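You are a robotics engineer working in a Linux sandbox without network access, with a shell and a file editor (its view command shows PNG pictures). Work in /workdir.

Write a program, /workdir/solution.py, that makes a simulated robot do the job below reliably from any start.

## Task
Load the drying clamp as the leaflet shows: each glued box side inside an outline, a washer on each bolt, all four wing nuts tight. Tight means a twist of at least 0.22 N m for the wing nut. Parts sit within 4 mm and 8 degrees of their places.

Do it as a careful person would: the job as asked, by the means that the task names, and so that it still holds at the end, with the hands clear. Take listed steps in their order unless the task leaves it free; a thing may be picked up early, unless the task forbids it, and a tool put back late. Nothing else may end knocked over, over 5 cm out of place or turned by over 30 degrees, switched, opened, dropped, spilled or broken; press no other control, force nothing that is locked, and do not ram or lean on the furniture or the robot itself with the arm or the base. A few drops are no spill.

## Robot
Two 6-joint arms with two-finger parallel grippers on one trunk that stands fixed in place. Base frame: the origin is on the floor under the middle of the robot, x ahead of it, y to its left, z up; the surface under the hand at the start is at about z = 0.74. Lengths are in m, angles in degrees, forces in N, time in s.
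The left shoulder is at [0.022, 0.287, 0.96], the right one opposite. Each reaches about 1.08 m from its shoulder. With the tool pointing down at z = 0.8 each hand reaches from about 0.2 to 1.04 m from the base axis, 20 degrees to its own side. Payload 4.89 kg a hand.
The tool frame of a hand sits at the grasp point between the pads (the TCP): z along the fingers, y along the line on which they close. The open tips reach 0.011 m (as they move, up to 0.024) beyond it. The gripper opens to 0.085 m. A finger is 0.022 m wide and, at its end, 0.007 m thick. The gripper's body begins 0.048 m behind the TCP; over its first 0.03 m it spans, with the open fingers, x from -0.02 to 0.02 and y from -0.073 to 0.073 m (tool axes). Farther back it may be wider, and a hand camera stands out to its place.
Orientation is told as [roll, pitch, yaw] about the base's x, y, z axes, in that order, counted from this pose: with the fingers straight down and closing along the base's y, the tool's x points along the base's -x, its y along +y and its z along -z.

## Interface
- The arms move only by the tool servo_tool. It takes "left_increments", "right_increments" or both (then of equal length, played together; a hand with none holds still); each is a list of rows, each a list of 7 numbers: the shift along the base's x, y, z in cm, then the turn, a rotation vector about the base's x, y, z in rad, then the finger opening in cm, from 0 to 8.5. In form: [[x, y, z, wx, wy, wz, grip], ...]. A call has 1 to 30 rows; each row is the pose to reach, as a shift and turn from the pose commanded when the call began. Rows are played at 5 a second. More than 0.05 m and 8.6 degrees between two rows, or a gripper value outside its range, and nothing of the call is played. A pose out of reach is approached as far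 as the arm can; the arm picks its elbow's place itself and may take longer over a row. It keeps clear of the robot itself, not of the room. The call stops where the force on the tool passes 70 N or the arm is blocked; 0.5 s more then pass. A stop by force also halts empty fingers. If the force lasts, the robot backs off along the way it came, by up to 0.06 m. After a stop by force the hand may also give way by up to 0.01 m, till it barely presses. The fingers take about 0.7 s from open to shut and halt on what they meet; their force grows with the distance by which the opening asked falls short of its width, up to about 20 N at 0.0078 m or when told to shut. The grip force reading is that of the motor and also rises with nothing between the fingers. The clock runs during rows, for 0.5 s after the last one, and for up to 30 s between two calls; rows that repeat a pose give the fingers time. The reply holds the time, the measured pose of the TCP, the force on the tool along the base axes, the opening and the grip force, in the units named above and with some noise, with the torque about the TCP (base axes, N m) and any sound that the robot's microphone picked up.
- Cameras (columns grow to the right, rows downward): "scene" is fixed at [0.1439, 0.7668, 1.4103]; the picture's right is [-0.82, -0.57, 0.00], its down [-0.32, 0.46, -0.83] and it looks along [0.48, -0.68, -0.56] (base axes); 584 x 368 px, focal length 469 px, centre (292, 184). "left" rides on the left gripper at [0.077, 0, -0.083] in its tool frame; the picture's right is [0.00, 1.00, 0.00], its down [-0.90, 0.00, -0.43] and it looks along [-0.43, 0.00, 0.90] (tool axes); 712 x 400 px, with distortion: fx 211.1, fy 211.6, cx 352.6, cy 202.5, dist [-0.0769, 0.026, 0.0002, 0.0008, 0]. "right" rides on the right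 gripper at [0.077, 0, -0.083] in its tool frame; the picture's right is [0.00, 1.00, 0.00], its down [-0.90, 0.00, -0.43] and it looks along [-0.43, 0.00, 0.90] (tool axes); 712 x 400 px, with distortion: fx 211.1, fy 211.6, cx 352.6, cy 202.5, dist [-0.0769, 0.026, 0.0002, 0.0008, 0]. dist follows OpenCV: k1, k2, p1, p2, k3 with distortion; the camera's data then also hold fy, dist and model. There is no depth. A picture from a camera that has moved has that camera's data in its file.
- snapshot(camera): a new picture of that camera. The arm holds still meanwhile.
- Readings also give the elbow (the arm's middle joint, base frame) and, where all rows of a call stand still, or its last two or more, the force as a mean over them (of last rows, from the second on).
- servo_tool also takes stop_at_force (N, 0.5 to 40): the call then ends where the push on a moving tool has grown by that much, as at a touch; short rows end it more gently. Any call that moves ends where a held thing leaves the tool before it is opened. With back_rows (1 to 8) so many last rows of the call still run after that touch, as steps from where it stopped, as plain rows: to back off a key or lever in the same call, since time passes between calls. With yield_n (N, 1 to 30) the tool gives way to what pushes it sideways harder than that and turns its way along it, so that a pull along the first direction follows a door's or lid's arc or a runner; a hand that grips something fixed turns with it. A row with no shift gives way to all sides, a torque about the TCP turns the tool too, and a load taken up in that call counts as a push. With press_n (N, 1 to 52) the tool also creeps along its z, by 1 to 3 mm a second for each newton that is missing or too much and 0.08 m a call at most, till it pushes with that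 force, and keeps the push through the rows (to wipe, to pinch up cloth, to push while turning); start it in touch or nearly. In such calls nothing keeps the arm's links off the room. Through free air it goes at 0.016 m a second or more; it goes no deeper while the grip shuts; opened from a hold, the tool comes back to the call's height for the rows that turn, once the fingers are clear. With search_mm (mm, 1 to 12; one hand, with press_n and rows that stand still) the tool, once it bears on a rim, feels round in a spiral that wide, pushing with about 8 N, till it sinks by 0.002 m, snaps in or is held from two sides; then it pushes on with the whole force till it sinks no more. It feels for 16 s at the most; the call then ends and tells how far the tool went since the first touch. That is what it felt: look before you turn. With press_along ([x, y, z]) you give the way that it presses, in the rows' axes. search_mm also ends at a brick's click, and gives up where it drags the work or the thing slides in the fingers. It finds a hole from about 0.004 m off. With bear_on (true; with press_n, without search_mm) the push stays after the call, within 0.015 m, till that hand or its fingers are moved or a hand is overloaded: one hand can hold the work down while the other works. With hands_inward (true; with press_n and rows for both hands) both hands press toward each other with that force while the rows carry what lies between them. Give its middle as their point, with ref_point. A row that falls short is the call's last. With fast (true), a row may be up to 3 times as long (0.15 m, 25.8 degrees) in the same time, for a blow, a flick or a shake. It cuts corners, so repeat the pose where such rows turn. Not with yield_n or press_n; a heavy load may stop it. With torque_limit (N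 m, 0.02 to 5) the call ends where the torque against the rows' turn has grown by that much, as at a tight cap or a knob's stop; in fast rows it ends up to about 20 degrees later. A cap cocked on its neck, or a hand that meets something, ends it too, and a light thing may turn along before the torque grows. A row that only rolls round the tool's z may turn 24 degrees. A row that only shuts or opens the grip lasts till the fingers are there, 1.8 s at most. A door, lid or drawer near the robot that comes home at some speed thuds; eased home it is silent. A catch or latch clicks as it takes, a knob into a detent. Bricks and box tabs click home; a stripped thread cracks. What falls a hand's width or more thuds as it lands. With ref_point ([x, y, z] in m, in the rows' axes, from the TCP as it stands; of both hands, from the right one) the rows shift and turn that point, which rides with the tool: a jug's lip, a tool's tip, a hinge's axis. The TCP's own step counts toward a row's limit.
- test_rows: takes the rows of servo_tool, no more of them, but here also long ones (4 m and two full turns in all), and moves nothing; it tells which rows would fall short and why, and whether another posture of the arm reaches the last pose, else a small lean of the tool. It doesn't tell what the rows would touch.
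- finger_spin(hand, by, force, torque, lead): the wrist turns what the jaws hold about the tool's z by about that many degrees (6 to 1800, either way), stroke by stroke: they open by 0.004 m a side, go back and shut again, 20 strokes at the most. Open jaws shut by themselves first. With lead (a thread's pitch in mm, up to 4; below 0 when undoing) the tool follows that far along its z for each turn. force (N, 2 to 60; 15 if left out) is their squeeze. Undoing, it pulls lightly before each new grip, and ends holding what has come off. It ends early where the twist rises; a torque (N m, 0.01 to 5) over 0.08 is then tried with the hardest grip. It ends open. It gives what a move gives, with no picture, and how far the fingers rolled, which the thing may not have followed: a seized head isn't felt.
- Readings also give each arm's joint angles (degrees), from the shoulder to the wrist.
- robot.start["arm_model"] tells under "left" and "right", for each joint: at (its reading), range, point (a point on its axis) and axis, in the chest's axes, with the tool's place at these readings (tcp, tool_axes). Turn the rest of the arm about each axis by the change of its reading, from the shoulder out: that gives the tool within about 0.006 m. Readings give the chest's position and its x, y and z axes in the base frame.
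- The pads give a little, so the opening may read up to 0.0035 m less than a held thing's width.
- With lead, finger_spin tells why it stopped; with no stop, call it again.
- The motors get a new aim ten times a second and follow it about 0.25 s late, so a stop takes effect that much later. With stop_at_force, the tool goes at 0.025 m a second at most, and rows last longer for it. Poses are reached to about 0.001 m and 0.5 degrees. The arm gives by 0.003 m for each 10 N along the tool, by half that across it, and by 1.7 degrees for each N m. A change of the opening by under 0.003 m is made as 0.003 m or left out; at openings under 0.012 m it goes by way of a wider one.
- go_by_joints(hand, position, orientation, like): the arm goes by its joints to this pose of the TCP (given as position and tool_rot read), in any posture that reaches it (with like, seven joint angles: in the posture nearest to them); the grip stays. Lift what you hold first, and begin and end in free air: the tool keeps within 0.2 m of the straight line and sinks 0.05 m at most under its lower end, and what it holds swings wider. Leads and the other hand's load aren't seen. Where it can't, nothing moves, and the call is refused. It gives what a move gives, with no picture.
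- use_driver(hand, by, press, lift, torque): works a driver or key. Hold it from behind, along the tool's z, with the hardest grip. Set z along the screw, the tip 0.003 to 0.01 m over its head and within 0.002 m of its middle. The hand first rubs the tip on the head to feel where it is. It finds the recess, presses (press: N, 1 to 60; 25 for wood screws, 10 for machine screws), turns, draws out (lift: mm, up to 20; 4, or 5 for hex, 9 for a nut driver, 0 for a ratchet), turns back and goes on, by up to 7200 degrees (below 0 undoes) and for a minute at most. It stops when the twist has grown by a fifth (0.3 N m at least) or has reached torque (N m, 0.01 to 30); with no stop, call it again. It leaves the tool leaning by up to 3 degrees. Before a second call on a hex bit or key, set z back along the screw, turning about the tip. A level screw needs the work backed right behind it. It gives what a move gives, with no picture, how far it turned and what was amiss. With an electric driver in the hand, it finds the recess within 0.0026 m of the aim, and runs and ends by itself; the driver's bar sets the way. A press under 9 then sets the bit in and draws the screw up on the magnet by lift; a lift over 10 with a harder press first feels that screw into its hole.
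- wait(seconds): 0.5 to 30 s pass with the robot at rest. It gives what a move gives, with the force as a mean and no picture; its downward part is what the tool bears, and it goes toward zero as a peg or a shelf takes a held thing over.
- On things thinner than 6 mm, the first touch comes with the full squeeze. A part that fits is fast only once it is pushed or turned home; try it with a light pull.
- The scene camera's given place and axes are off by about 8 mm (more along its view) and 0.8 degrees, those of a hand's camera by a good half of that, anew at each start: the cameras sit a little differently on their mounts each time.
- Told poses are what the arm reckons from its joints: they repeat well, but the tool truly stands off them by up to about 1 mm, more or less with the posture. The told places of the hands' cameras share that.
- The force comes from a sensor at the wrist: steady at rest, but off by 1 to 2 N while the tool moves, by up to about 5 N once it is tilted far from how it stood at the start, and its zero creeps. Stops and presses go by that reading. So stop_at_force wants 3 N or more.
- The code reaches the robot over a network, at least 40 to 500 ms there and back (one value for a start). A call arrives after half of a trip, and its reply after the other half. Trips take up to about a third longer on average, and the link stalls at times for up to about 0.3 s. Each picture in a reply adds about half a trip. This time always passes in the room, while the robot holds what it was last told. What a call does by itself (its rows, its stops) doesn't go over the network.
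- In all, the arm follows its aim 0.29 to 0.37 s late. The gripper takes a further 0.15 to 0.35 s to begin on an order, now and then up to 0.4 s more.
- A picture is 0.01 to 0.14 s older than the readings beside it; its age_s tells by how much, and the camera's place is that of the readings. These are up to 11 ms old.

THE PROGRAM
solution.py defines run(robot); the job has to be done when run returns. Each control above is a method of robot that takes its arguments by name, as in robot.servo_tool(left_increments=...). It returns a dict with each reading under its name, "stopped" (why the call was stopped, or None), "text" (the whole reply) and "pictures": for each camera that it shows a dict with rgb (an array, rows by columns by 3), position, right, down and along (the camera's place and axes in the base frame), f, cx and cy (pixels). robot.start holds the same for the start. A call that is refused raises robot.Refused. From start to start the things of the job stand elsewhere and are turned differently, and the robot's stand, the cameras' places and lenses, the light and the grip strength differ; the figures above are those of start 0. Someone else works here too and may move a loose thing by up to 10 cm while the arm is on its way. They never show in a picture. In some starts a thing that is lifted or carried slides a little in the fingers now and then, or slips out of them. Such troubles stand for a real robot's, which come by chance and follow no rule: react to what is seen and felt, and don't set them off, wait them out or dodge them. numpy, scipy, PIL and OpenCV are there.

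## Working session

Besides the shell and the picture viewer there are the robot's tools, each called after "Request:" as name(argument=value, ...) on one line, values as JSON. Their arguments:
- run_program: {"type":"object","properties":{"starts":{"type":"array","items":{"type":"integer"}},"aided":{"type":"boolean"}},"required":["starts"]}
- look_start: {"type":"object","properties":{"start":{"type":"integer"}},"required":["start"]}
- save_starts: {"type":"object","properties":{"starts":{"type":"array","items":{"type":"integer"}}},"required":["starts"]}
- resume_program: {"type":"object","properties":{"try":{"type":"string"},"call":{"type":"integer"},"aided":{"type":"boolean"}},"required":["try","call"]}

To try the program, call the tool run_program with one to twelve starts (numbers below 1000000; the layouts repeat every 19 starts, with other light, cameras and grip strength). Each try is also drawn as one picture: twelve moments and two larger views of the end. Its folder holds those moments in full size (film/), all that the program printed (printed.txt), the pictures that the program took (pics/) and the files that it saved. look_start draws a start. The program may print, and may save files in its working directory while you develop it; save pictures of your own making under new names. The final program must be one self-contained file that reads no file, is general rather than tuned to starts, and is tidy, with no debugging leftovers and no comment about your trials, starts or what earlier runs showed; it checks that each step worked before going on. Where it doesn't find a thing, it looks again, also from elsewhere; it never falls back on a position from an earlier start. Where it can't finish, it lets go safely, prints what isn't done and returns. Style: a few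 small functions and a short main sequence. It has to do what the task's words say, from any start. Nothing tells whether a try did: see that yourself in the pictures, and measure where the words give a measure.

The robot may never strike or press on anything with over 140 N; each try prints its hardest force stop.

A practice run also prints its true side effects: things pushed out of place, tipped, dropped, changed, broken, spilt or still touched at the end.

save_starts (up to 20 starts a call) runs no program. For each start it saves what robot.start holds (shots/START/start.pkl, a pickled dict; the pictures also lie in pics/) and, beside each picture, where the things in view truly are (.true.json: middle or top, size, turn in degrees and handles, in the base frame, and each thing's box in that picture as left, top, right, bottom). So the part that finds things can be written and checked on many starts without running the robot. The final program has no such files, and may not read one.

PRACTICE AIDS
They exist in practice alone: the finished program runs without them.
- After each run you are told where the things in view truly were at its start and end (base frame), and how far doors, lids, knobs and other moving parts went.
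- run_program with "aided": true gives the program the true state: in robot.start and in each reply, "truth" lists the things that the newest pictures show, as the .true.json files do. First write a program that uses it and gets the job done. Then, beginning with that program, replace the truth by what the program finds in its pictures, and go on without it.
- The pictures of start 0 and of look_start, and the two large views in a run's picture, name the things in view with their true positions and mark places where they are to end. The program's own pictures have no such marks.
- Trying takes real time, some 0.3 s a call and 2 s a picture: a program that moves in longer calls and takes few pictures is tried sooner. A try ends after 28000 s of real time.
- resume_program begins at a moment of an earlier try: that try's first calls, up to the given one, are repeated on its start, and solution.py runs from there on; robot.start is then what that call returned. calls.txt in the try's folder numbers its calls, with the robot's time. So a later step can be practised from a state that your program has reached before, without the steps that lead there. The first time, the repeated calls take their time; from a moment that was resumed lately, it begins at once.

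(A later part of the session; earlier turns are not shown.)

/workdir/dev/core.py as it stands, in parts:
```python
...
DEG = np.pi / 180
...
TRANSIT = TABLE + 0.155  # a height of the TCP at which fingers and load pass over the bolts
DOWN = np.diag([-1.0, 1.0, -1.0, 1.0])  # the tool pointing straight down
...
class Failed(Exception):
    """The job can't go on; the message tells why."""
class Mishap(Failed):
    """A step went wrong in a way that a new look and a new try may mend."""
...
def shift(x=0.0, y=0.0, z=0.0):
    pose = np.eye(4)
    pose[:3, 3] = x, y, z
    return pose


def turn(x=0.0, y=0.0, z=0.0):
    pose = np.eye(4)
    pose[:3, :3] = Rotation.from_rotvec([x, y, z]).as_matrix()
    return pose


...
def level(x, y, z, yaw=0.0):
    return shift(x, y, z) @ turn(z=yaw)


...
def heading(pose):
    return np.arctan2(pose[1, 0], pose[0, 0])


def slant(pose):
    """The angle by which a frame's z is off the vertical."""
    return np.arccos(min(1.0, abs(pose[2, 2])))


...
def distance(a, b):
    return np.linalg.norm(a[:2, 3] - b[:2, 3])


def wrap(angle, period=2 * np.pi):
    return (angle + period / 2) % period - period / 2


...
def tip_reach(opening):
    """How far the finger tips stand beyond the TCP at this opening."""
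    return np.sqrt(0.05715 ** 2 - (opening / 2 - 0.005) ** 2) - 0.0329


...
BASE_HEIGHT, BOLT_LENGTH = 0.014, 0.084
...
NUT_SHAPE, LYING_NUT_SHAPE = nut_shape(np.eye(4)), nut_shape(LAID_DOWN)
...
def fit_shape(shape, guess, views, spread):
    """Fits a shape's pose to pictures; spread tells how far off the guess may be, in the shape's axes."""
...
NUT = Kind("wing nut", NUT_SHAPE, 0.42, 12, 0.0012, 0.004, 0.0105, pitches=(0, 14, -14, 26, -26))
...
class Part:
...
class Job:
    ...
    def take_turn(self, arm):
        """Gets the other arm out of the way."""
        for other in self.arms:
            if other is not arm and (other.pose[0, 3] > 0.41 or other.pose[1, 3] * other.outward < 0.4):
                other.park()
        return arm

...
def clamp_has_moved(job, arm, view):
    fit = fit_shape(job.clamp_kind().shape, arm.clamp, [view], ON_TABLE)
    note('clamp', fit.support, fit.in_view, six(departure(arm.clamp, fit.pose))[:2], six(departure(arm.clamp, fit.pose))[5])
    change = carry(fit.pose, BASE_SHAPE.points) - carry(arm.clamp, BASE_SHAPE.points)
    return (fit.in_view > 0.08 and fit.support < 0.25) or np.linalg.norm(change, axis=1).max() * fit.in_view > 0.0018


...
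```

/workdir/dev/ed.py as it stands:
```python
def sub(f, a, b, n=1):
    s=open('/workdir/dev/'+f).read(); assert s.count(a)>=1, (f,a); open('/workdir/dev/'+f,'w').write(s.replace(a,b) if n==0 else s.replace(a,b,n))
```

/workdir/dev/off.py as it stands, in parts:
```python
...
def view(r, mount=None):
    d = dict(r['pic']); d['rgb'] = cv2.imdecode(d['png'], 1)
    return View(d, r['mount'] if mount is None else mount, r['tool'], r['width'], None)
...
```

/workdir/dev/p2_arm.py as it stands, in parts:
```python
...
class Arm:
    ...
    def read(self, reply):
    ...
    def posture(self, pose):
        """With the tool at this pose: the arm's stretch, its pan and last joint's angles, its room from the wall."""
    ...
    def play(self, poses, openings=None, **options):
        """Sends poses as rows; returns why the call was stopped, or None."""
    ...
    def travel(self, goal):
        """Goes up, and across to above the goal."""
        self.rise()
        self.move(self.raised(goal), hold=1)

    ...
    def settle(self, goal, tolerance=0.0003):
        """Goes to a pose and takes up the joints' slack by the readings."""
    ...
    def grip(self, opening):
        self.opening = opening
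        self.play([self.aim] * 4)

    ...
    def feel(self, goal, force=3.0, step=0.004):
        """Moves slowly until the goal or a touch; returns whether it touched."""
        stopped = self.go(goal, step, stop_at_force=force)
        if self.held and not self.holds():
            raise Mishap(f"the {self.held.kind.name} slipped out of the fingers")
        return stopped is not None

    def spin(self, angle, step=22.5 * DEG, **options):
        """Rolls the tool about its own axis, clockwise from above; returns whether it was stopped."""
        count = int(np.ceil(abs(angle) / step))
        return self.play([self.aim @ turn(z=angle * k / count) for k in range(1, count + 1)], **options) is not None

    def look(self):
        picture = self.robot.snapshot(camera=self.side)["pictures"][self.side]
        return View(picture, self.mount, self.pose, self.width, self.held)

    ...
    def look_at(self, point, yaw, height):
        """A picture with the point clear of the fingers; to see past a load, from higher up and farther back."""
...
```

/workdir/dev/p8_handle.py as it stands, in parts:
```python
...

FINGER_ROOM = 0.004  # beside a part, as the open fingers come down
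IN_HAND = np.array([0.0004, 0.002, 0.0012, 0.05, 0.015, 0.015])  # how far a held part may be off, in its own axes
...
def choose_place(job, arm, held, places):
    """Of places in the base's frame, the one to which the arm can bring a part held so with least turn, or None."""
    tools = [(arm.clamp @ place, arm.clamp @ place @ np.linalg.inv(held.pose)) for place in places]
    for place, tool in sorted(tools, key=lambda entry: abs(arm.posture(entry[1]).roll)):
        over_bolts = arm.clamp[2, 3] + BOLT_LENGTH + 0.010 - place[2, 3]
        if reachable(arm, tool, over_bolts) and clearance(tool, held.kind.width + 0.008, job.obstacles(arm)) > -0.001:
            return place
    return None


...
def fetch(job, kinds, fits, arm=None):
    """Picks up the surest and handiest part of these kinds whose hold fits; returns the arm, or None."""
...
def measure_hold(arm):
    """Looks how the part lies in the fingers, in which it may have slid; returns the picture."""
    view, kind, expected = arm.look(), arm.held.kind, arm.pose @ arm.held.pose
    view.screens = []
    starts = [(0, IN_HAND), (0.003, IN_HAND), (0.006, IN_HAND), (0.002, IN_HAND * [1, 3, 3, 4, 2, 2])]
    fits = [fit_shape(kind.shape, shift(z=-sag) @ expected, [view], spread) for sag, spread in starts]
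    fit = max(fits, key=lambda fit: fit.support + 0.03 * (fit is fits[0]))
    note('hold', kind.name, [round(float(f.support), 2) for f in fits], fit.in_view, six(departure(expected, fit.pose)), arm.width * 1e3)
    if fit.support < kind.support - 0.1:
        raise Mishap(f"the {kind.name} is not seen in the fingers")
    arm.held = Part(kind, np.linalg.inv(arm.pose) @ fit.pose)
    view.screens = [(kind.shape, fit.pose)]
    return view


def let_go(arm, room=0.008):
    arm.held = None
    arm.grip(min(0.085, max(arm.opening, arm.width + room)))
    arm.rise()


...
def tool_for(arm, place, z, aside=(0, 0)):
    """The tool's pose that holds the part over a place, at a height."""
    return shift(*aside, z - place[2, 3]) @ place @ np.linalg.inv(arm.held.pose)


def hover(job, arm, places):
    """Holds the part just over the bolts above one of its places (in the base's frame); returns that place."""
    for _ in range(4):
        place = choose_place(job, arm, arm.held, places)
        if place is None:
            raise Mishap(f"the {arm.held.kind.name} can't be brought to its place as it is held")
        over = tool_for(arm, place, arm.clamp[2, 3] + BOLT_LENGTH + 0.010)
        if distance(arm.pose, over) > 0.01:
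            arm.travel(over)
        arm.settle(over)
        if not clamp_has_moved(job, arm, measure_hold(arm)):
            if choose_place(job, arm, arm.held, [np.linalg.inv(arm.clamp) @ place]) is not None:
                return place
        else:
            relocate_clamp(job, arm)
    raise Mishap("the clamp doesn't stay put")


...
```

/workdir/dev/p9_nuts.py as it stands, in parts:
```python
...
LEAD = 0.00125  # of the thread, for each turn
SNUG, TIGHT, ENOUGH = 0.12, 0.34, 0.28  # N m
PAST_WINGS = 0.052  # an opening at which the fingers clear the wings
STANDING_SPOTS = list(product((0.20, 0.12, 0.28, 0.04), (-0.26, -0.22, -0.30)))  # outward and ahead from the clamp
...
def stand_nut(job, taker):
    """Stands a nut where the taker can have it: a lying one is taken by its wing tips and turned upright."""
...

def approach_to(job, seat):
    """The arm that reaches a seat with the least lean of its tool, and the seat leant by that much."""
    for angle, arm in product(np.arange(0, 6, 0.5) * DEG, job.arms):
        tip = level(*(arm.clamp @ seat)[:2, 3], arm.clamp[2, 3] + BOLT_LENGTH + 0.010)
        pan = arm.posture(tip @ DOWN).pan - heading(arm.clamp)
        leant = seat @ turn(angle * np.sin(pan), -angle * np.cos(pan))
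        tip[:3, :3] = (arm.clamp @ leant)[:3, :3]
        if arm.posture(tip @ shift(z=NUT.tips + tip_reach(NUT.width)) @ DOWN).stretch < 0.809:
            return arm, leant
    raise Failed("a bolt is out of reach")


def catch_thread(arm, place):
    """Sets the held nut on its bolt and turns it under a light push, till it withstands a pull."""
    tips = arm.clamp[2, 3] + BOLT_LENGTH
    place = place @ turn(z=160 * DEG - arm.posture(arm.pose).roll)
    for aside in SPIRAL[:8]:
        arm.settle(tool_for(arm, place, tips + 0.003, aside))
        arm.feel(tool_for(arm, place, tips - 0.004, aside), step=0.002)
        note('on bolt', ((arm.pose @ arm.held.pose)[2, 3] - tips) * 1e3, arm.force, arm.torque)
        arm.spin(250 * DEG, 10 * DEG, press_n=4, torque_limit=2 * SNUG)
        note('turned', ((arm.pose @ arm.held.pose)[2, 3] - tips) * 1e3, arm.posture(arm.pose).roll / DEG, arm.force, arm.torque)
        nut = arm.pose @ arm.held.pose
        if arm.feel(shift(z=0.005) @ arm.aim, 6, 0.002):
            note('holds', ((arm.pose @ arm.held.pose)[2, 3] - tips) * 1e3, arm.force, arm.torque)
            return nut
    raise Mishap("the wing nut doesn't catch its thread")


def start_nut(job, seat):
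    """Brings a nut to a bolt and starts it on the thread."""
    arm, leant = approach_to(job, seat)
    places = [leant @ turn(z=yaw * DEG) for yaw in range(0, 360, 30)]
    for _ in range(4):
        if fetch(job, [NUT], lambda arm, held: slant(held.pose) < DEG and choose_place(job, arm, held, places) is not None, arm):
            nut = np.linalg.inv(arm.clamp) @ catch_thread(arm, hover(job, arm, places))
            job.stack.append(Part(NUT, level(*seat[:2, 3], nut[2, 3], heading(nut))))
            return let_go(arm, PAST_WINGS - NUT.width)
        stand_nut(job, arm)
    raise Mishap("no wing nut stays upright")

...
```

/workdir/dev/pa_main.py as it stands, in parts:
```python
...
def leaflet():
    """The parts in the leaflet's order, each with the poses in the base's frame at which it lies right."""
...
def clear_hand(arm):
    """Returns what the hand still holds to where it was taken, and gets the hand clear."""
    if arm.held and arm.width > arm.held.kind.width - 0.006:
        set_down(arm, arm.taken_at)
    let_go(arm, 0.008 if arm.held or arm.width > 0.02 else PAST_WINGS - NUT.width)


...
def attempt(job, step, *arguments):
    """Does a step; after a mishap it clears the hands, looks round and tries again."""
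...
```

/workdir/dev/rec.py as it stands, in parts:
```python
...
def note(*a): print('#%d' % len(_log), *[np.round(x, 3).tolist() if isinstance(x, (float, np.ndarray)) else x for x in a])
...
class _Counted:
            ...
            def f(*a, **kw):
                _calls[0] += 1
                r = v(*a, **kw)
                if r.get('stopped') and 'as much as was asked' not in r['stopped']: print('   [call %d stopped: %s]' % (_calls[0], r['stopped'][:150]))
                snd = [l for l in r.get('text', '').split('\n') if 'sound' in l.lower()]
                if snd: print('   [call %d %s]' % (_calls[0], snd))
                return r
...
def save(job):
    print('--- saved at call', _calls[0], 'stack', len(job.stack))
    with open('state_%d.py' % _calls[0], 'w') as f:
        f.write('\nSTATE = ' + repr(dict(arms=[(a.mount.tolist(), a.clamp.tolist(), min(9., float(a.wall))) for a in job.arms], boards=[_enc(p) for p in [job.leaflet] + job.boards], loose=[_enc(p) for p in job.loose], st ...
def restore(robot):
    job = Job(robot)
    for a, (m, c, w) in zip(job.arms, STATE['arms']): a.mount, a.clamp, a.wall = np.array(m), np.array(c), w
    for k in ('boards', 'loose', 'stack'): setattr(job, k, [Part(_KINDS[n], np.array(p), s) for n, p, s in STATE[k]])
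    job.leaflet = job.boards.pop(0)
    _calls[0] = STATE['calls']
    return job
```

View /workdir/v/a.png

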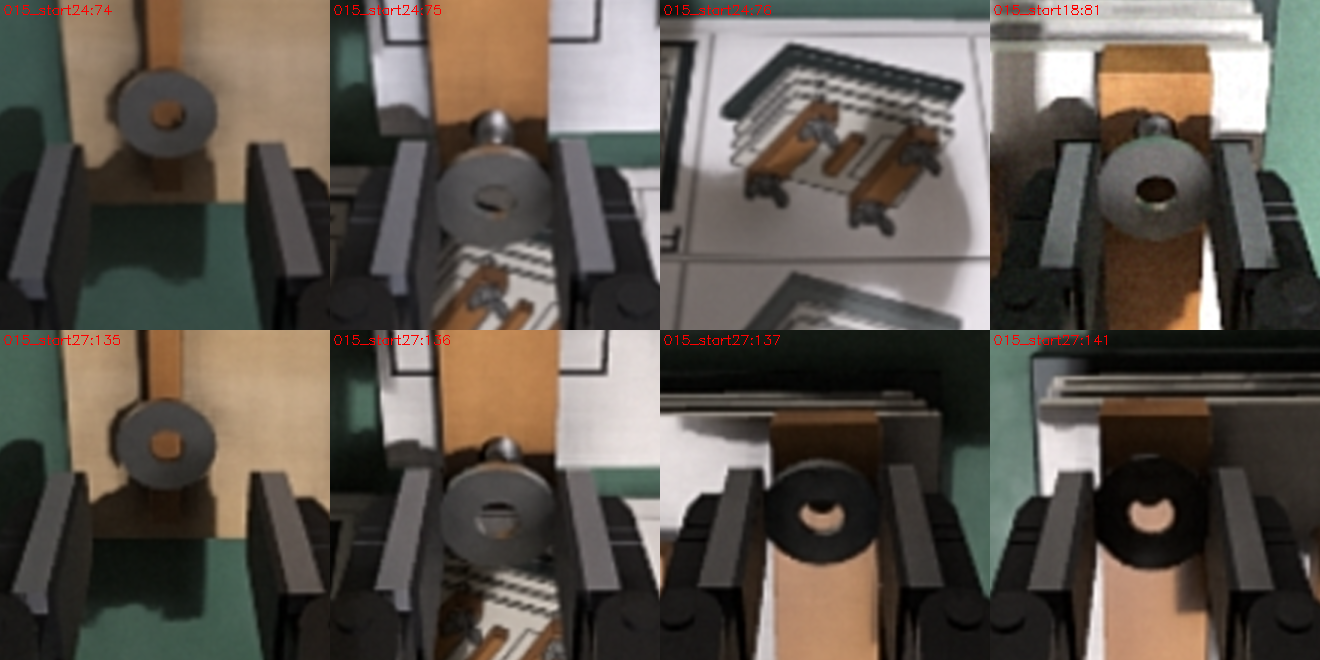

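```bash
cd /workdir/dev; cp -r /workdir/dev /workdir/dev_bak1 2>/dev/null; python3 - <<'E'
from ed import sub
s=open('p9_nuts.py').read()
head=s[:s.index('def approach_to')]
head=head.replace('''SNUG, TIGHT, ENOUGH = 0.12, 0.34, 0.28  # N m
''','''SNUG, TIGHT = 0.12, 0.34  # N m
WING_GRIP = NUT.tips + 0.0015 + tip_reach(NUT.width)  # the TCP's height over a nut's underside while it is turned
''')
open('p9_nuts.py','w').write(head+'''def approach_to(job, seat):
    """The arm that reaches a seat with the least lean of its tool, and that lean in the base's frame."""
    for angle, arm in product(np.arange(0, 6, 0.5) * DEG, job.arms):
        tip = level(*(arm.clamp @ seat)[:2, 3], arm.clamp[2, 3] + BOLT_LENGTH + HOVER)
        pan = arm.posture(tip @ DOWN).pan - heading(arm.clamp)
        lean = turn(angle * np.sin(pan), -angle * np.cos(pan))
        tip[:3, :3] = (arm.clamp @ lean)[:3, :3]
        if arm.posture(tip @ shift(z=WING_GRIP) @ DOWN).stretch < 0.81:
            return arm, lean
    raise Failed("a bolt is out of reach")


def nut_on_bolt(job, arm, seat):
    """Looks at a bolt from two sides; returns the nut on it, posed in the base's frame, or None."""
    job.take_turn(arm).opening = 0.085
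    job.stack = [part for part in job.stack if part.kind is not NUT or distance(part.pose, seat) > 0.01]
    pan = arm.posture(arm.clamp @ seat @ DOWN).pan
    views = [arm.look_at((arm.clamp @ seat)[:3, 3], pan + yaw * DEG, TRANSIT) for yaw in (-40, 50)]
    if clamp_has_moved(job, arm, views[-1]):
        raise Mishap("the clamp has been moved")
    spread = [0.001, 0.001, 0.003, 0.005, 0.005, 0.15]
    fits = [fit_shape(NUT_SHAPE, arm.clamp @ seat @ level(0, 0, 0.004, yaw * DEG), views, spread) for yaw in range(0, 180, 20)]
    fit = max(fits, key=lambda fit: fit.support)
    pose = np.linalg.inv(arm.clamp) @ fit.pose
    note('on bolt?', [round(float(f.support), 2) for f in fits], (pose - seat)[:3, 3] * 1e3, heading(pose) / DEG)
    if fit.support < NUT.support - 0.04:
        return None
    job.stack.append(Part(NUT, level(*(pose + seat)[:2, 3] / 2, pose[2, 3], heading(pose))))
    return job.stack[-1]


def stroke(arm, nut, angle, step=22.5 * DEG, **options):
    """Pinches the wings and turns them clockwise, following the thread; returns whether the twist ended that."""
    before, roll = arm.pose, arm.posture(arm.pose).roll
    angles = np.linspace(0, angle, int(np.ceil(angle / step)) + 1)
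    arm.opening = 0.0
    stopped = arm.play([arm.aim @ level(0, 0, a * LEAD / (2 * np.pi), a) for a in angles], **options)
    turned = roll - arm.posture(arm.pose).roll
    aside = arm.clamp[:3, :3].T @ (arm.pose - before)[:3, 3]  # giving way, the tool ends mirrored about the bolt
    nut.pose = shift(*aside[:2] / 2, -turned * LEAD / (2 * np.pi)) @ nut.pose @ turn(z=-turned)
    note('stroke', bool(stopped), round(turned / DEG), arm.width * 1e3, (nut.pose[:3, 3] * 1e3).round(1), arm.force, arm.torque[2])
    if arm.width < NUT.width / 2:
        raise Mishap("the fingers lost a wing nut on its bolt")
    return stopped is not None


def catch_thread(arm, place):
    """Feels the held nut onto its bolt and turns it till it withstands a pull; returns it, posed in the base's frame."""
    tips = arm.clamp[2, 3] + BOLT_LENGTH
    for _ in range(3):
        arm.settle(tool_for(arm, place, tips + HOVER))
        arm.feel(tool_for(arm, place, tips - 0.004), step=0.002)
        note('touch', ((arm.pose @ arm.held.pose)[2, 3] - tips) * 1e3, arm.force)
        arm.play([arm.aim] * 2, press_n=5, search_mm=4)
        pose = np.linalg.inv(arm.clamp) @ arm.pose @ arm.held.pose
        note('searched', (arm.pose @ arm.held.pose - place)[:2, 3] * 1e3, (pose[2, 3] - BOLT_LENGTH) * 1e3, arm.force)
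        nut = Part(NUT, level(*pose[:2, 3], BOLT_LENGTH - 0.001, heading(pose)))
        stroke(arm, nut, np.pi, 12 * DEG, press_n=4, yield_n=2, torque_limit=2 * SNUG)
        if arm.feel(shift(z=0.007) @ arm.aim, 4, 0.002):
            return nut
    raise Mishap("the wing nut doesn't catch its thread")


def start_nut(job, arm, seat, lean):
    """Brings a nut to a bolt and starts it on the thread; returns it, posed in the base's frame."""
    places = [seat @ lean @ turn(z=yaw * DEG) for yaw in range(0, 360, 30)]
    for _ in range(4):
        if fetch(job, [NUT], lambda arm, held: slant(held.pose) < DEG and choose_place(job, arm, held, places) is not None, arm):
            place = hover(job, arm, places)
            job.stack.append(catch_thread(arm, place @ turn(z=np.pi / 2 - arm.posture(arm.pose).roll)))
            arm.held = None
            return job.stack[-1]
        stand_nut(job, arm)
    raise Mishap("no wing nut stays upright")


def straddle(arm, nut, lean):
    """Brings the open fingers round the wings of a nut on its bolt, the wrist wound back for a stroke."""
    tools = [arm.clamp @ shift(*nut.pose[:3, 3]) @ lean @ level(0, 0, WING_GRIP, heading(nut.pose) + yaw) @ DOWN
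             for yaw in (np.pi / 2, -np.pi / 2)]
    tool = min(tools, key=lambda tool: abs(wrap(arm.posture(tool).roll - 30 * DEG)))
    arm.opening = PAST_WINGS
    if arm.pose[2, 3] > tool[2, 3] + 0.01 or distance(arm.pose, tool) > 0.01:
        arm.travel(tool)
        if arm.feel(tool, 5):
            raise Mishap("the fingers met something beside a wing nut")
    back = arm.posture(tool).roll - arm.posture(arm.aim).roll
    angles = np.linspace(back, 0, int(np.ceil(abs(back) / (22.6 * DEG))) + 1)
    arm.play([arm.aim] + [tool @ turn(z=angle) for angle in angles] + [tool])


def turn_nut(job, seat, torque):
    """Turns the nut of a bolt till the twist reaches the torque, bringing one first if the bolt is bare."""
    arm, lean = approach_to(job, seat)
    nut = nut_on_bolt(job, arm, seat) or start_nut(job, arm, seat, lean)
    for _ in range(30):
        straddle(arm, nut, lean)
        if stroke(arm, nut, arm.posture(arm.aim).roll + np.pi / 2, yield_n=2, torque_limit=torque):
            return let_go(arm, PAST_WINGS)
    raise Mishap("a wing nut turns on and on")
''')
sub('p8_handle.py','''FINGER_ROOM = 0.004''','''HOVER = 0.010  # a held part's height over the bolts' tips while it is looked at
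FINGER_ROOM = 0.004''')
sub('p8_handle.py','BOLT_LENGTH + 0.010','BOLT_LENGTH + HOVER',0)
sub('p8_handle.py','''    view.screens = []
    starts''','''    if kind is NUT:  # the fingers hide most of it, and it is felt onto its bolt
        return view
    view.screens = []
    starts''')
sub('p8_handle.py','''            arm.travel(over)
''','''            arm.travel(over)
            if arm.feel(over, 6):
                raise Mishap("something is in the way over the clamp")
''')
sub('p2_arm.py',s2:=open('p2_arm.py').read()[open('p2_arm.py').read().index('    def spin('):open('p2_arm.py').read().index('    def look(self)')],'')
E
cat > e6.py <<'E'

def run(robot):
    try: run2(robot)
    except (Failed, robot.Refused) as e: print('FAILED', e)

def run2(robot):
    job = restore(robot)
    seats = leaflet()[1]
    for seat in seats:
        attempt(job, turn_nut, seat, SNUG)
        save(job)
    for seat in seats:
        arm, lean = approach_to(job, seat)
        nut = nut_on_bolt(job, arm, seat)
        straddle(arm, nut, lean)
        arm.grip(0.0)
        out = [(round(arm.posture(arm.pose).roll / DEG), float(arm.torque[2]))]
        for k in range(16):
            arm.play([arm.aim @ turn(z=5 * DEG)] * 2)
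            out.append((round(arm.posture(arm.pose).roll / DEG), float(arm.torque[2]), round(arm.width * 1e3)))
            if arm.torque[2] > 0.36: break
        print(out, arm.force)
        let_go(arm, PAST_WINGS)
    save(job)
E
sed -i 's/    if arm.held and arm.width > arm.held.kind.width - 0.006:/    if arm.holds():/; s/    let_go(arm, 0.008 if arm.held or arm.width > 0.02 else PAST_WINGS - NUT.width)/    let_go(arm)/' pa_main.py
./build.sh rec.py ../runs/015_start24/state_640.py e6.py
```

```text
(no output)
```

Request:
resume_program(try="015_start24", call=640)

```text
start 24: the program ran to its end; ended at 2103 s after 481 calls; force stops 0; side effects: none; picture: runs/018_start24/film.png
truly, at the start (base frame, m): drying clamp base middle [0.722, -0.009, 0.788], turned -88.0 degrees; glued box side middle [0.65, -0.163, 0.752], turned -12.0 degrees; glued box side middle [0.549, -0.161, 0.752], turned -177.0 degrees; white caul middle [0.804, 0.4, 0.754], turned -5.0 degrees; glued box side middle [0.645, -0.333, 0.752], turned -94.0 degrees; glued box side middle [0.448, -0.43, 0.746], turned -102.0 degrees; white caul middle [0.566, 0.344, 0.754], turned -14.0 degrees; glued box side middle [0.658, -0.417, 0.752], turned -119.0 degrees; glued box side middle [0.556, -0.431, 0.75], turned 166.0 degrees; white caul middle [0.771, -0.22, 0.754], turned -90.0 degrees; beech batten middle [0.763, 0.22, 0.755], turned -90.0 degrees; beech batten middle [0.763, 0.164, 0.755], turned -90.0 degrees; washer middle [0.748, -0.34, 0.755], turned -90.0 degrees; washer middle [0.748, -0.392, 0.755], turned -90.0 degrees; washer middle [0.803, -0.34, 0.755], turned -90.0 degrees; washer middle [0.803, -0.392, 0.755], turned -90.0 degrees
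truly, at the end (base frame, m): drying clamp base middle [0.722, -0.009, 0.788], turned -89.0 degrees; glued box side middle [0.723, -0.056, 0.76], turned -89.0 degrees; white caul middle [0.722, -0.01, 0.812], turned -89.0 degrees; glued box side middle [0.724, -0.056, 0.796], turned -89.0 degrees; white caul middle [0.723, -0.009, 0.792], turned -89.0 degrees; glued box side middle [0.723, -0.057, 0.778], turned -89.0 degrees; white caul middle [0.722, -0.008, 0.774], turned -89.0 degrees; beech batten middle [0.721, 0.039, 0.819], turned -89.0 degrees; beech batten middle [0.722, -0.058, 0.818], turned -89.0 degrees; washer middle [0.671, -0.058, 0.825], turned -91.0 degrees; washer middle [0.771, 0.04, 0.831], turned 107.0 degrees; washer middle [0.669, 0.038, 0.826], turned -90.0 degrees; washer middle [0.773, -0.056, 0.831], turned 149.0 degrees; wing nut middle [0.774, -0.056, 0.843], turned 112.0 degrees; wing nut middle [0.772, 0.04, 0.843], turned 49.0 degrees; wing nut middle [0.672, -0.058, 0.837], turned -58.0 degrees
[0.464, 0.19, 0.749] 0.48
#55 plan left wing nut [0.467, 0.19, 0.74] [20.4] 0
#56 confirm wing nut 0.636 0.636 1.0 [-0.2, 0.2, 0.8, 0.0, 0.2, 0.9] 0.741
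#57 confirm wing nut 0.562 0.485 1.0 [0.0, 0.1, -0.3, -0.6, 0.2, 0.2] 0.741
#57 picked wing nut short 0.385 width 4.0 [-0.2, -0.2, 0.5]
#58 clamp 0.403 0.933 [0.2, 0.3] -1.1
#64 clamp 0.414 0.917 [0.0, -0.1] -0.8
#64 touch 2.332 [-0.2, -0.2, 0.5]
   [call 1021 stopped: stopped in row 2 (left hand): it sank and bears again, or is held from two sides; the commanded pose is now the measured one]
#64 searched [-1.199, 0.626] 0.833 [0.9, -0.8, 0.8]
#64 stroke False 180 4.0 [48.3, -49.6, 82.4] [-0.9, -1.7, 3.9] 0.05
#64 stroke False 179 4.0 [47.8, -49.3, 81.8] [-1.1, -0.2, 0.3] 0.04
#64 stroke False 180 4.0 [48.2, -49.1, 81.1] [0.7, 2.6, 0.2] 0.03
   [call 1029 stopped: stopped in row 8 (left hand): the torque grew by the amount asked; the commanded pose is now the measured one]
#64 stroke True 125 4.0 [48.8, -49.3, 80.7] [-0.2, 0.7, 0.3] -0.12
--- saved at call 1031 stack 19
#66 clamp 0.405 0.992 [0.5, 1.1] -0.0
#66 on bolt? [0.23, 0.25, 0.29, 0.29, 0.26, 0.36, 0.49, 0.49, 0.3] [0.784, 0.59, -1.507] 131.104
[(-26, 0.04), (-31, 0.33, 4), (-36, 0.4, 4)] [-3.6 -2.   0.8]
#68 clamp 0.427 0.801 [0.3, 0.5] -0.2
#68 on bolt? [0.57, 0.57, 0.34, 0.31, 0.3, 0.27, 0.27, 0.24, 0.56] [0.496, 1.038, 5.784] 7.923
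[(34, -0.02), (29, 0.13, 4), (24, 0.13, 4), (19, 0.13, 4), (14, 0.13, 4), (9, 0.16, 4), (4, 0.15, 4), (-1, 0.14, 4), (-6, 0.16, 4), (-11, 0.17, 4), (-16, 0.16, 4), (-21, 0.17, 4), (-26, 0.16, 4), (-31, 0.16, 4), (-36, 0.18, 4), (-41, 0.2, 4), (-46, 0.19, 4)] [-0.8 -3.3 -0.1]
#70 clamp 0.426 0.976 [0.2, 1.2] -0.3
#70 on bolt? [0.53, 0.53, 0.53, 0.33, 0.29, 0.26, 0.26, 0.26, 0.3] [0.69, 0.842, 0.385] 20.77
[(50, 0.05), (45, 0.1, 4), (40, 0.12, 4), (35, 0.12, 4), (30, 0.12, 4), (25, 0.15, 4), (20, 0.17, 4), (15, 0.15, 4), (10, 0.13, 4), (5, 0.17, 4), (0, 0.18, 4), (-5, 0.16, 4), (-10, 0.16, 4), (-15, 0.17, 4), (-20, 0.19, 4), (-25, 0.19, 4), (-30, 0.2, 4)] [-3.4 -2.4  0.3]
#72 clamp 0.416 0.517 [0.5, 0.5] 0.3
#72 on bolt? [0.28, 0.26, 0.3, 0.29, 0.27, 0.58, 0.58, 0.58, 0.33] [0.382, 0.558, 5.03] 126.513
[(-34, -0.01), (-38, 0.2, 4), (-43, 0.24, 4), (-48, 0.23, 4), (-53, 0.24, 4), (-58, 0.26, 4), (-63, 0.24, 4), (-68, 0.26, 4), (-73, 0.25, 4), (-78, 0.27, 4), (-83, 0.25, 4), (-89, 0.27, 4), (-93, 0.27, 4), (-99, 0.27, 4), (-103, 0.27, 4), (-109, 0.27, 4), (-113, 0.26, 4)] [-2.9 -2.5  0.3]
--- saved at call 1121 stack 19
```

```bash
cd /workdir; grep -v -E "found|confirm|stroke False|call [0-9]+ stopped: stopped in row 2 .*it sank" runs/018_start24/printed.txt | cut -c1-150 | head -70; grep -c "stroke False" runs/018_start24/printed.txt;  grep "stroke" runs/018_start24/printed.txt | head -18 | cut -c1-100
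```

```text
#2 clamp 0.608 1.0 [0.0, 0.1] -0.1
#2 on bolt? [0.16, 0.2, 0.19, 0.22, 0.18, 0.15, 0.18, 0.19, 0.15] [1.471, 4.36, 2.665] 46.146
#2 plan left wing nut [0.561, 0.164, 0.745] [5.3] 0
#4 picked wing nut short -0.167 width 4.0 [0.1, -0.3, 0.9]
#5 clamp 0.507 0.641 [0.2, -0.3] 0.0
#5 touch -2.573 [-2.6, 0.5, -0.6]
#5 searched [-0.958, 0.001] -2.665 [1.6, -0.7, 0.7]
   [call 700 stopped: stopped in row 8 (left hand): the torque grew by the amount asked; the commanded pose is now the measured one]
#5 stroke True 117 4.0 [47.8, 51.9, 75.1] [-0.6, -0.5, 0.5] -0.06
--- saved at call 702 stack 16
#7 clamp 0.387 0.827 [-0.0, -0.3] -0.0
#7 on bolt? [0.19, 0.22, 0.2, 0.19, 0.19, 0.15, 0.2, 0.17, 0.2] [-3.208, -0.446, 7.307] 34.869
#7 plan left wing nut [0.53, 0.218, 0.746] [0.2, 21.5, 4.2] 0
#9 picked wing nut short 0.446 width 38.7 [0.4, -0.5, 1.3]
#10 hold wing nut [0.69, 0.67, 0.64, 0.69] 0.933 [-0.2, -0.7, 1.0, -3.9, 0.4, -0.4] 38.7
#10 stood 0.23 70.0 16.23 [1.7, 5.1, 3.3]
#12 stands True [0.466, 0.192, 0.74] [0.463, 0.19, 0.749] 0.482
#12 plan left wing nut [0.466, 0.192, 0.74] [19.8] 0
#14 picked wing nut short 0.386 width 4.0 [0.3, -0.2, 0.6]
#15 clamp 0.346 0.76 [-0.8, -0.9] -0.9
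#21 clamp 0.365 0.76 [-0.6, -0.3] -1.2
#27 clamp 0.369 0.756 [-0.4, -0.6] -1.2
#33 clamp 0.36 0.756 [0.3, -0.1] -0.1
#33 touch 1.14 [0.3, 0.0, 0.6]
#33 searched [-0.763, 2.175] -1.257 [0.7, 0.0, 0.6]
   [call 825 stopped: stopped in row 5 (left hand): the torque grew by the amount asked; the commanded pose is now the measured one]
#33 stroke True 56 4.0 [-47.2, -49.2, 80.9] [-0.4, 1.1, 0.2] -0.08
--- saved at call 827 stack 17
#35 clamp 0.44 0.983 [0.2, 0.8] 0.0
#35 on bolt? [0.15, 0.18, 0.2, 0.22, 0.18, 0.18, 0.19, 0.19, 0.19] [0.65, 0.108, 4.395] 55.189
#35 plan left wing nut [0.583, 0.205, 0.746] [21.5, 4.2] 0
#37 picked wing nut short 0.467 width 38.7 [-0.1, -0.4, 0.7]
#38 hold wing nut [0.67, 0.65, 0.53, 0.69] 0.969 [-0.3, -1.9, 1.6, -5.9, 0.1, -0.8] 38.7
#38 stood 1.141 70.0 14.524 [2.0, 4.4, 2.5]
#40 stands True [0.467, 0.19, 0.741] [0.464, 0.19, 0.749] 0.509
#40 plan left wing nut [0.467, 0.19, 0.741] [9.0] 0
#42 picked wing nut short -0.399 width 4.0 [0.1, -0.3, 0.6]
#43 clamp 0.455 0.782 [0.5, 0.7] 0.2
#43 touch -0.274 [0.0, -0.3, 1.0]
#43 searched [-1.397, 1.219] -2.675 [0.7, -1.6, 1.0]
   [call 913 stopped: stopped in row 4 (left hand): the torque grew by the amount asked; the commanded pose is now the measured one]
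#43 stroke True 41 4.0 [-47.1, 52.2, 75.4] [0.5, -0.5, 0.3] -0.07
--- saved at call 915 stack 18
#45 clamp 0.487 0.536 [0.8, 0.4] 0.3
#45 on bolt? [0.16, 0.21, 0.2, 0.19, 0.17, 0.18, 0.18, 0.18, 0.2] [-1.524, -2.237, 9.159] 34.93
#45 plan left wing nut [0.641, 0.123, 0.738] [21.5] 14
#47 picked wing nut short -0.06 width 38.7 [0.3, 0.3, 1.4]
#48 hold wing nut [0.58, 0.57, 0.49, 0.59] 0.905 [-0.6, 1.0, 0.6, -1.7, -0.0, 0.2] 38.7
#48 stood 1.717 14.0 88.088 [-0.5, -1.0, -0.6]
#50 stands False [0.467, 0.198, 0.74] [0.464, 0.19, 0.747] 0.689
#50 plan left wing nut [0.467, 0.198, 0.74] [1.6] 0
#52 picked wing nut short -0.473 width 38.7 [0.5, 0.2, 1.1]
#53 hold wing nut [0.62, 0.59, 0.47, 0.62] 0.946 [-0.9, -1.3, 1.3, -5.6, -0.7, -0.2] 38.7
#53 stood 0.685 70.0 14.943 [1.6, 5.2, 3.0]
#55 stands True [0.467, 0.19, 0.74] [0.464, 0.19, 0.749] 0.48
#55 plan left wing nut [0.467, 0.19, 0.74] [20.4] 0
#57 picked wing nut short 0.385 width 4.0 [-0.2, -0.2, 0.5]
#58 clamp 0.403 0.933 [0.2, 0.3] -1.1
#64 clamp 0.414 0.917 [0.0, -0.1] -0.8
#64 touch 2.332 [-0.2, -0.2, 0.5]
#64 searched [-1.199, 0.626] 0.833 [0.9, -0.8, 0.8]
   [call 1029 stopped: stopped in row 8 (left hand): the torque grew by the amount asked; the commanded pose is now the measured one]
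#64 stroke True 125 4.0 [48.8, -49.3, 80.7] [-0.2, 0.7, 0.3] -0.12
--- saved at call 1031 stack 19
#66 clamp 0.405 0.992 [0.5, 1.1] -0.0
#66 on bolt? [0.23, 0.25, 0.29, 0.29, 0.26, 0.36, 0.49, 0.49, 0.3] [0.784, 0.59, -1.507] 131.104
[(-26, 0.04), (-31, 0.33, 4), (-36, 0.4, 4)] [-3.6 -2.   0.8]
#68 clamp 0.427 0.801 [0.3, 0.5] -0.2
#68 on bolt? [0.57, 0.57, 0.34, 0.31, 0.3, 0.27, 0.27, 0.24, 0.56] [0.496, 1.038, 5.784] 7.923
[(34, -0.02), (29, 0.13, 4), (24, 0.13, 4), (19, 0.13, 4), (14, 0.13, 4), (9, 0.16, 4), (4, 0.15, 4), (-1, 0.14, 4), (-6, 0.16, 4), (-11, 0.17, 4), (-
30
#5 stroke False 180 4.0 [47.6, 52.0, 82.4] [-0.1, -0.1, 3.5] 0.06
#5 stroke False 180 4.0 [47.0, 51.9, 81.8] [-0.4, -3.0, 0.5] 0.03
#5 stroke False 180 4.0 [47.4, 52.0, 81.1] [0.4, 0.1, 0.8] 0.04
#5 stroke False 180 4.0 [48.6, 51.9, 80.5] [4.3, 2.4, 0.9] 0.06
#5 stroke False 180 4.0 [48.6, 51.4, 79.9] [3.7, -1.2, 0.5] 0.04
#5 stroke False 180 4.0 [48.4, 51.6, 79.2] [-0.1, -0.3, 0.5] 0.04
#5 stroke False 180 4.0 [47.3, 52.0, 78.6] [-3.6, -2.7, 1.2] 0.04
#5 stroke False 180 4.0 [47.4, 52.9, 78.0] [0.2, -0.7, 0.6] 0.04
#5 stroke False 180 4.0 [47.8, 52.9, 77.4] [0.7, 3.1, 0.9] 0.05
#5 stroke False 180 4.0 [48.6, 52.0, 76.7] [3.9, 1.9, 1.0] 0.03
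#5 stroke False 180 4.0 [48.5, 51.2, 76.1] [0.4, -0.3, 0.8] 0.05
#5 stroke False 179 4.0 [48.3, 51.4, 75.5] [0.1, 0.0, 0.5] 0.06
#5 stroke True 117 4.0 [47.8, 51.9, 75.1] [-0.6, -0.5, 0.5] -0.06
#33 stroke False 180 4.0 [-47.3, -49.7, 82.4] [-4.5, -0.8, 4.3] 0.06
#33 stroke False 180 4.0 [-48.2, -48.8, 81.8] [-4.0, 0.2, 0.7] 0.08
#33 stroke False 180 4.0 [-47.3, -48.7, 81.1] [3.4, -0.2, 0.1] 0.08
#33 stroke True 56 4.0 [-47.2, -49.2, 80.9] [-0.4, 1.1, 0.2] -0.08
#43 stroke False 180 4.0 [-47.4, 52.7, 82.4] [-3.0, -2.2, 3.3] 0.03
```

View /workdir/runs/018_start24/film.png

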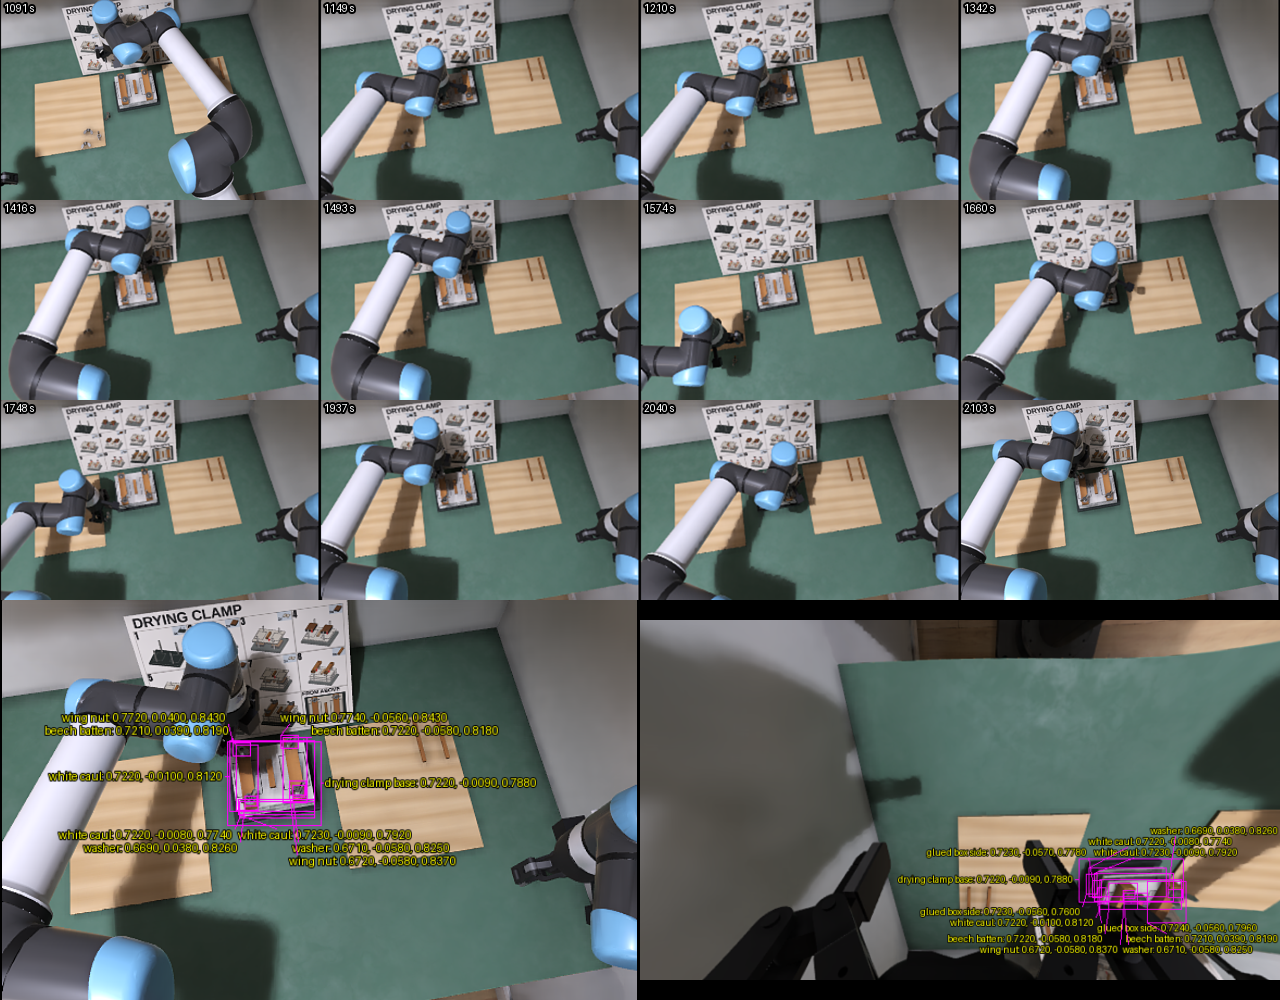

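```bash
cd /workdir
grep -E "saved" runs/015_start24/printed.txt | head -8; awk 'NR>1{printf "%s:%.1f%s ", $1, $2-p, ($4=="snapshot"?"S":"")} {p=$2}' runs/015_start24/calls.txt | cut -d' ' -f1-175 | fold -w 4000; echo; awk 'NR>1{printf "%s:%.1f%s ", $1, $2-p, ($4=="snapshot"?"S":"")} {p=$2}' runs/018_start24/calls.txt | tr ' ' '\n' | awk -F: '$1>826 && $1<918' | paste -sd' '
```

```text
--- saved at call 55 stack 0
--- saved at call 88 stack 1
--- saved at call 121 stack 2
--- saved at call 160 stack 3
--- saved at call 193 stack 4
--- saved at call 226 stack 5
--- saved at call 266 stack 6
--- saved at call 296 stack 7
2:2.6 3:0.4S 4:7.7 5:1.0 6:0.1S 7:3.7 8:0.1S 9:3.7 10:0.1S 11:3.7 12:0.1S 13:8.0 14:5.0 15:2.2 16:2.2 17:2.4 18:4.3 19:3.9 20:0.1S 21:6.6 22:0.1S 23:3.7 24:0.1S 25:3.7 26:0.1S 27:3.7 28:0.1S 29:9.0 30:5.0 31:2.2 32:2.0 33:2.4 34:4.2 35:2.2 36:0.1S 37:2.3 38:0.1S 39:2.5 40:0.1S 41:2.3 42:0.1S 43:2.3 44:0.2S 45:23.8 46:2.2 47:0.1S 48:2.3 49:0.1S 50:2.5 51:0.1S 52:2.3 53:0.1S 54:2.3 55:0.1S 56:25.6 57:0.1S 58:1.5 59:5.1 60:1.6 61:1.2 62:0.1S 63:1.4 64:1.2 65:1.2 66:1.2 67:1.3 68:2.2 69:2.0 70:2.4 71:3.0 72:1.5 73:1.2 74:1.2 75:1.2 76:1.2 77:0.2S 78:1.3 79:1.3 80:1.2 81:1.2 82:1.2 83:5.0 84:2.0 85:2.0 86:2.4 87:1.6 88:0.1S 89:4.7 90:0.1S 91:1.5 92:5.0 93:1.6 94:1.2 95:0.1S 96:1.3 97:1.3 98:1.1 99:1.3 100:1.2 101:2.2 102:2.1 103:2.5 104:3.0 105:1.4 106:1.2 107:1.3 108:1.2 109:1.2 110:0.2S 111:1.4 112:1.2 113:1.2 114:1.2 115:1.2 116:5.1 117:1.7 118:2.0 119:2.4 120:1.7 121:0.1S 122:2.4 123:0.1S 124:2.2 125:5.1 126:1.0 127:1.2 128:0.1S 129:1.4 130:1.2 131:1.2 132:1.2 133:1.2 134:2.2 135:2.2 136:2.4 137:2.2 138:1.2 139:1.2 140:1.3 141:1.2 142:1.2 143:0.1S 144:1.4 145:1.2 146:1.2 147:1.2 148:1.2 149:1.3 150:1.2 151:1.2 152:1.2 153:1.2 154:2.0 155:3.9 156:1.8 157:2.0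 158:2.2 159:2.3 160:0.2S 161:4.0 162:0.2S 163:1.5 164:5.0 165:1.4 166:1.2 167:0.1S 168:1.4 169:1.2 170:1.2 171:1.2 172:1.2 173:2.2 174:2.0 175:2.5 176:3.4

827:1.2 828:3.2 829:0.1S 830:3.8 831:0.1S 832:5.1 833:0.2S 834:1.5 835:5.0 836:1.4 837:1.3 838:0.1S 839:1.3 840:1.2 841:1.3 842:1.2 843:1.2 844:2.2 845:2.2 846:2.5 847:0.2S 848:5.4 849:5.0 850:3.0 851:1.9 852:2.0 853:2.6 854:3.4 855:0.1S 856:3.7 857:0.1S 858:2.2 859:0.1S 860:2.2 861:5.0 862:1.0 863:1.3 864:0.1S 865:1.3 866:1.2 867:1.3 868:1.2 869:1.2 870:2.3 871:2.0 872:2.4 873:2.8 874:1.4 875:1.2 876:1.3 877:1.2 878:1.2 879:1.2 880:0.1S 881:3.7 882:1.2 883:1.2 884:1.2 885:1.2 886:2.3 887:6.9 888:4.0 889:1.5 890:3.6 891:4.0 892:3.7 893:4.8 894:3.6 895:3.4 896:4.0 897:3.7 898:3.6 899:4.6 900:3.4 901:4.3 902:3.7 903:3.9 904:3.6 905:3.6 906:3.6 907:4.3 908:4.2 909:3.9 910:3.6 911:3.4 912:3.9 913:2.4 914:2.4 915:1.3 916:3.4 917:0.1S
```

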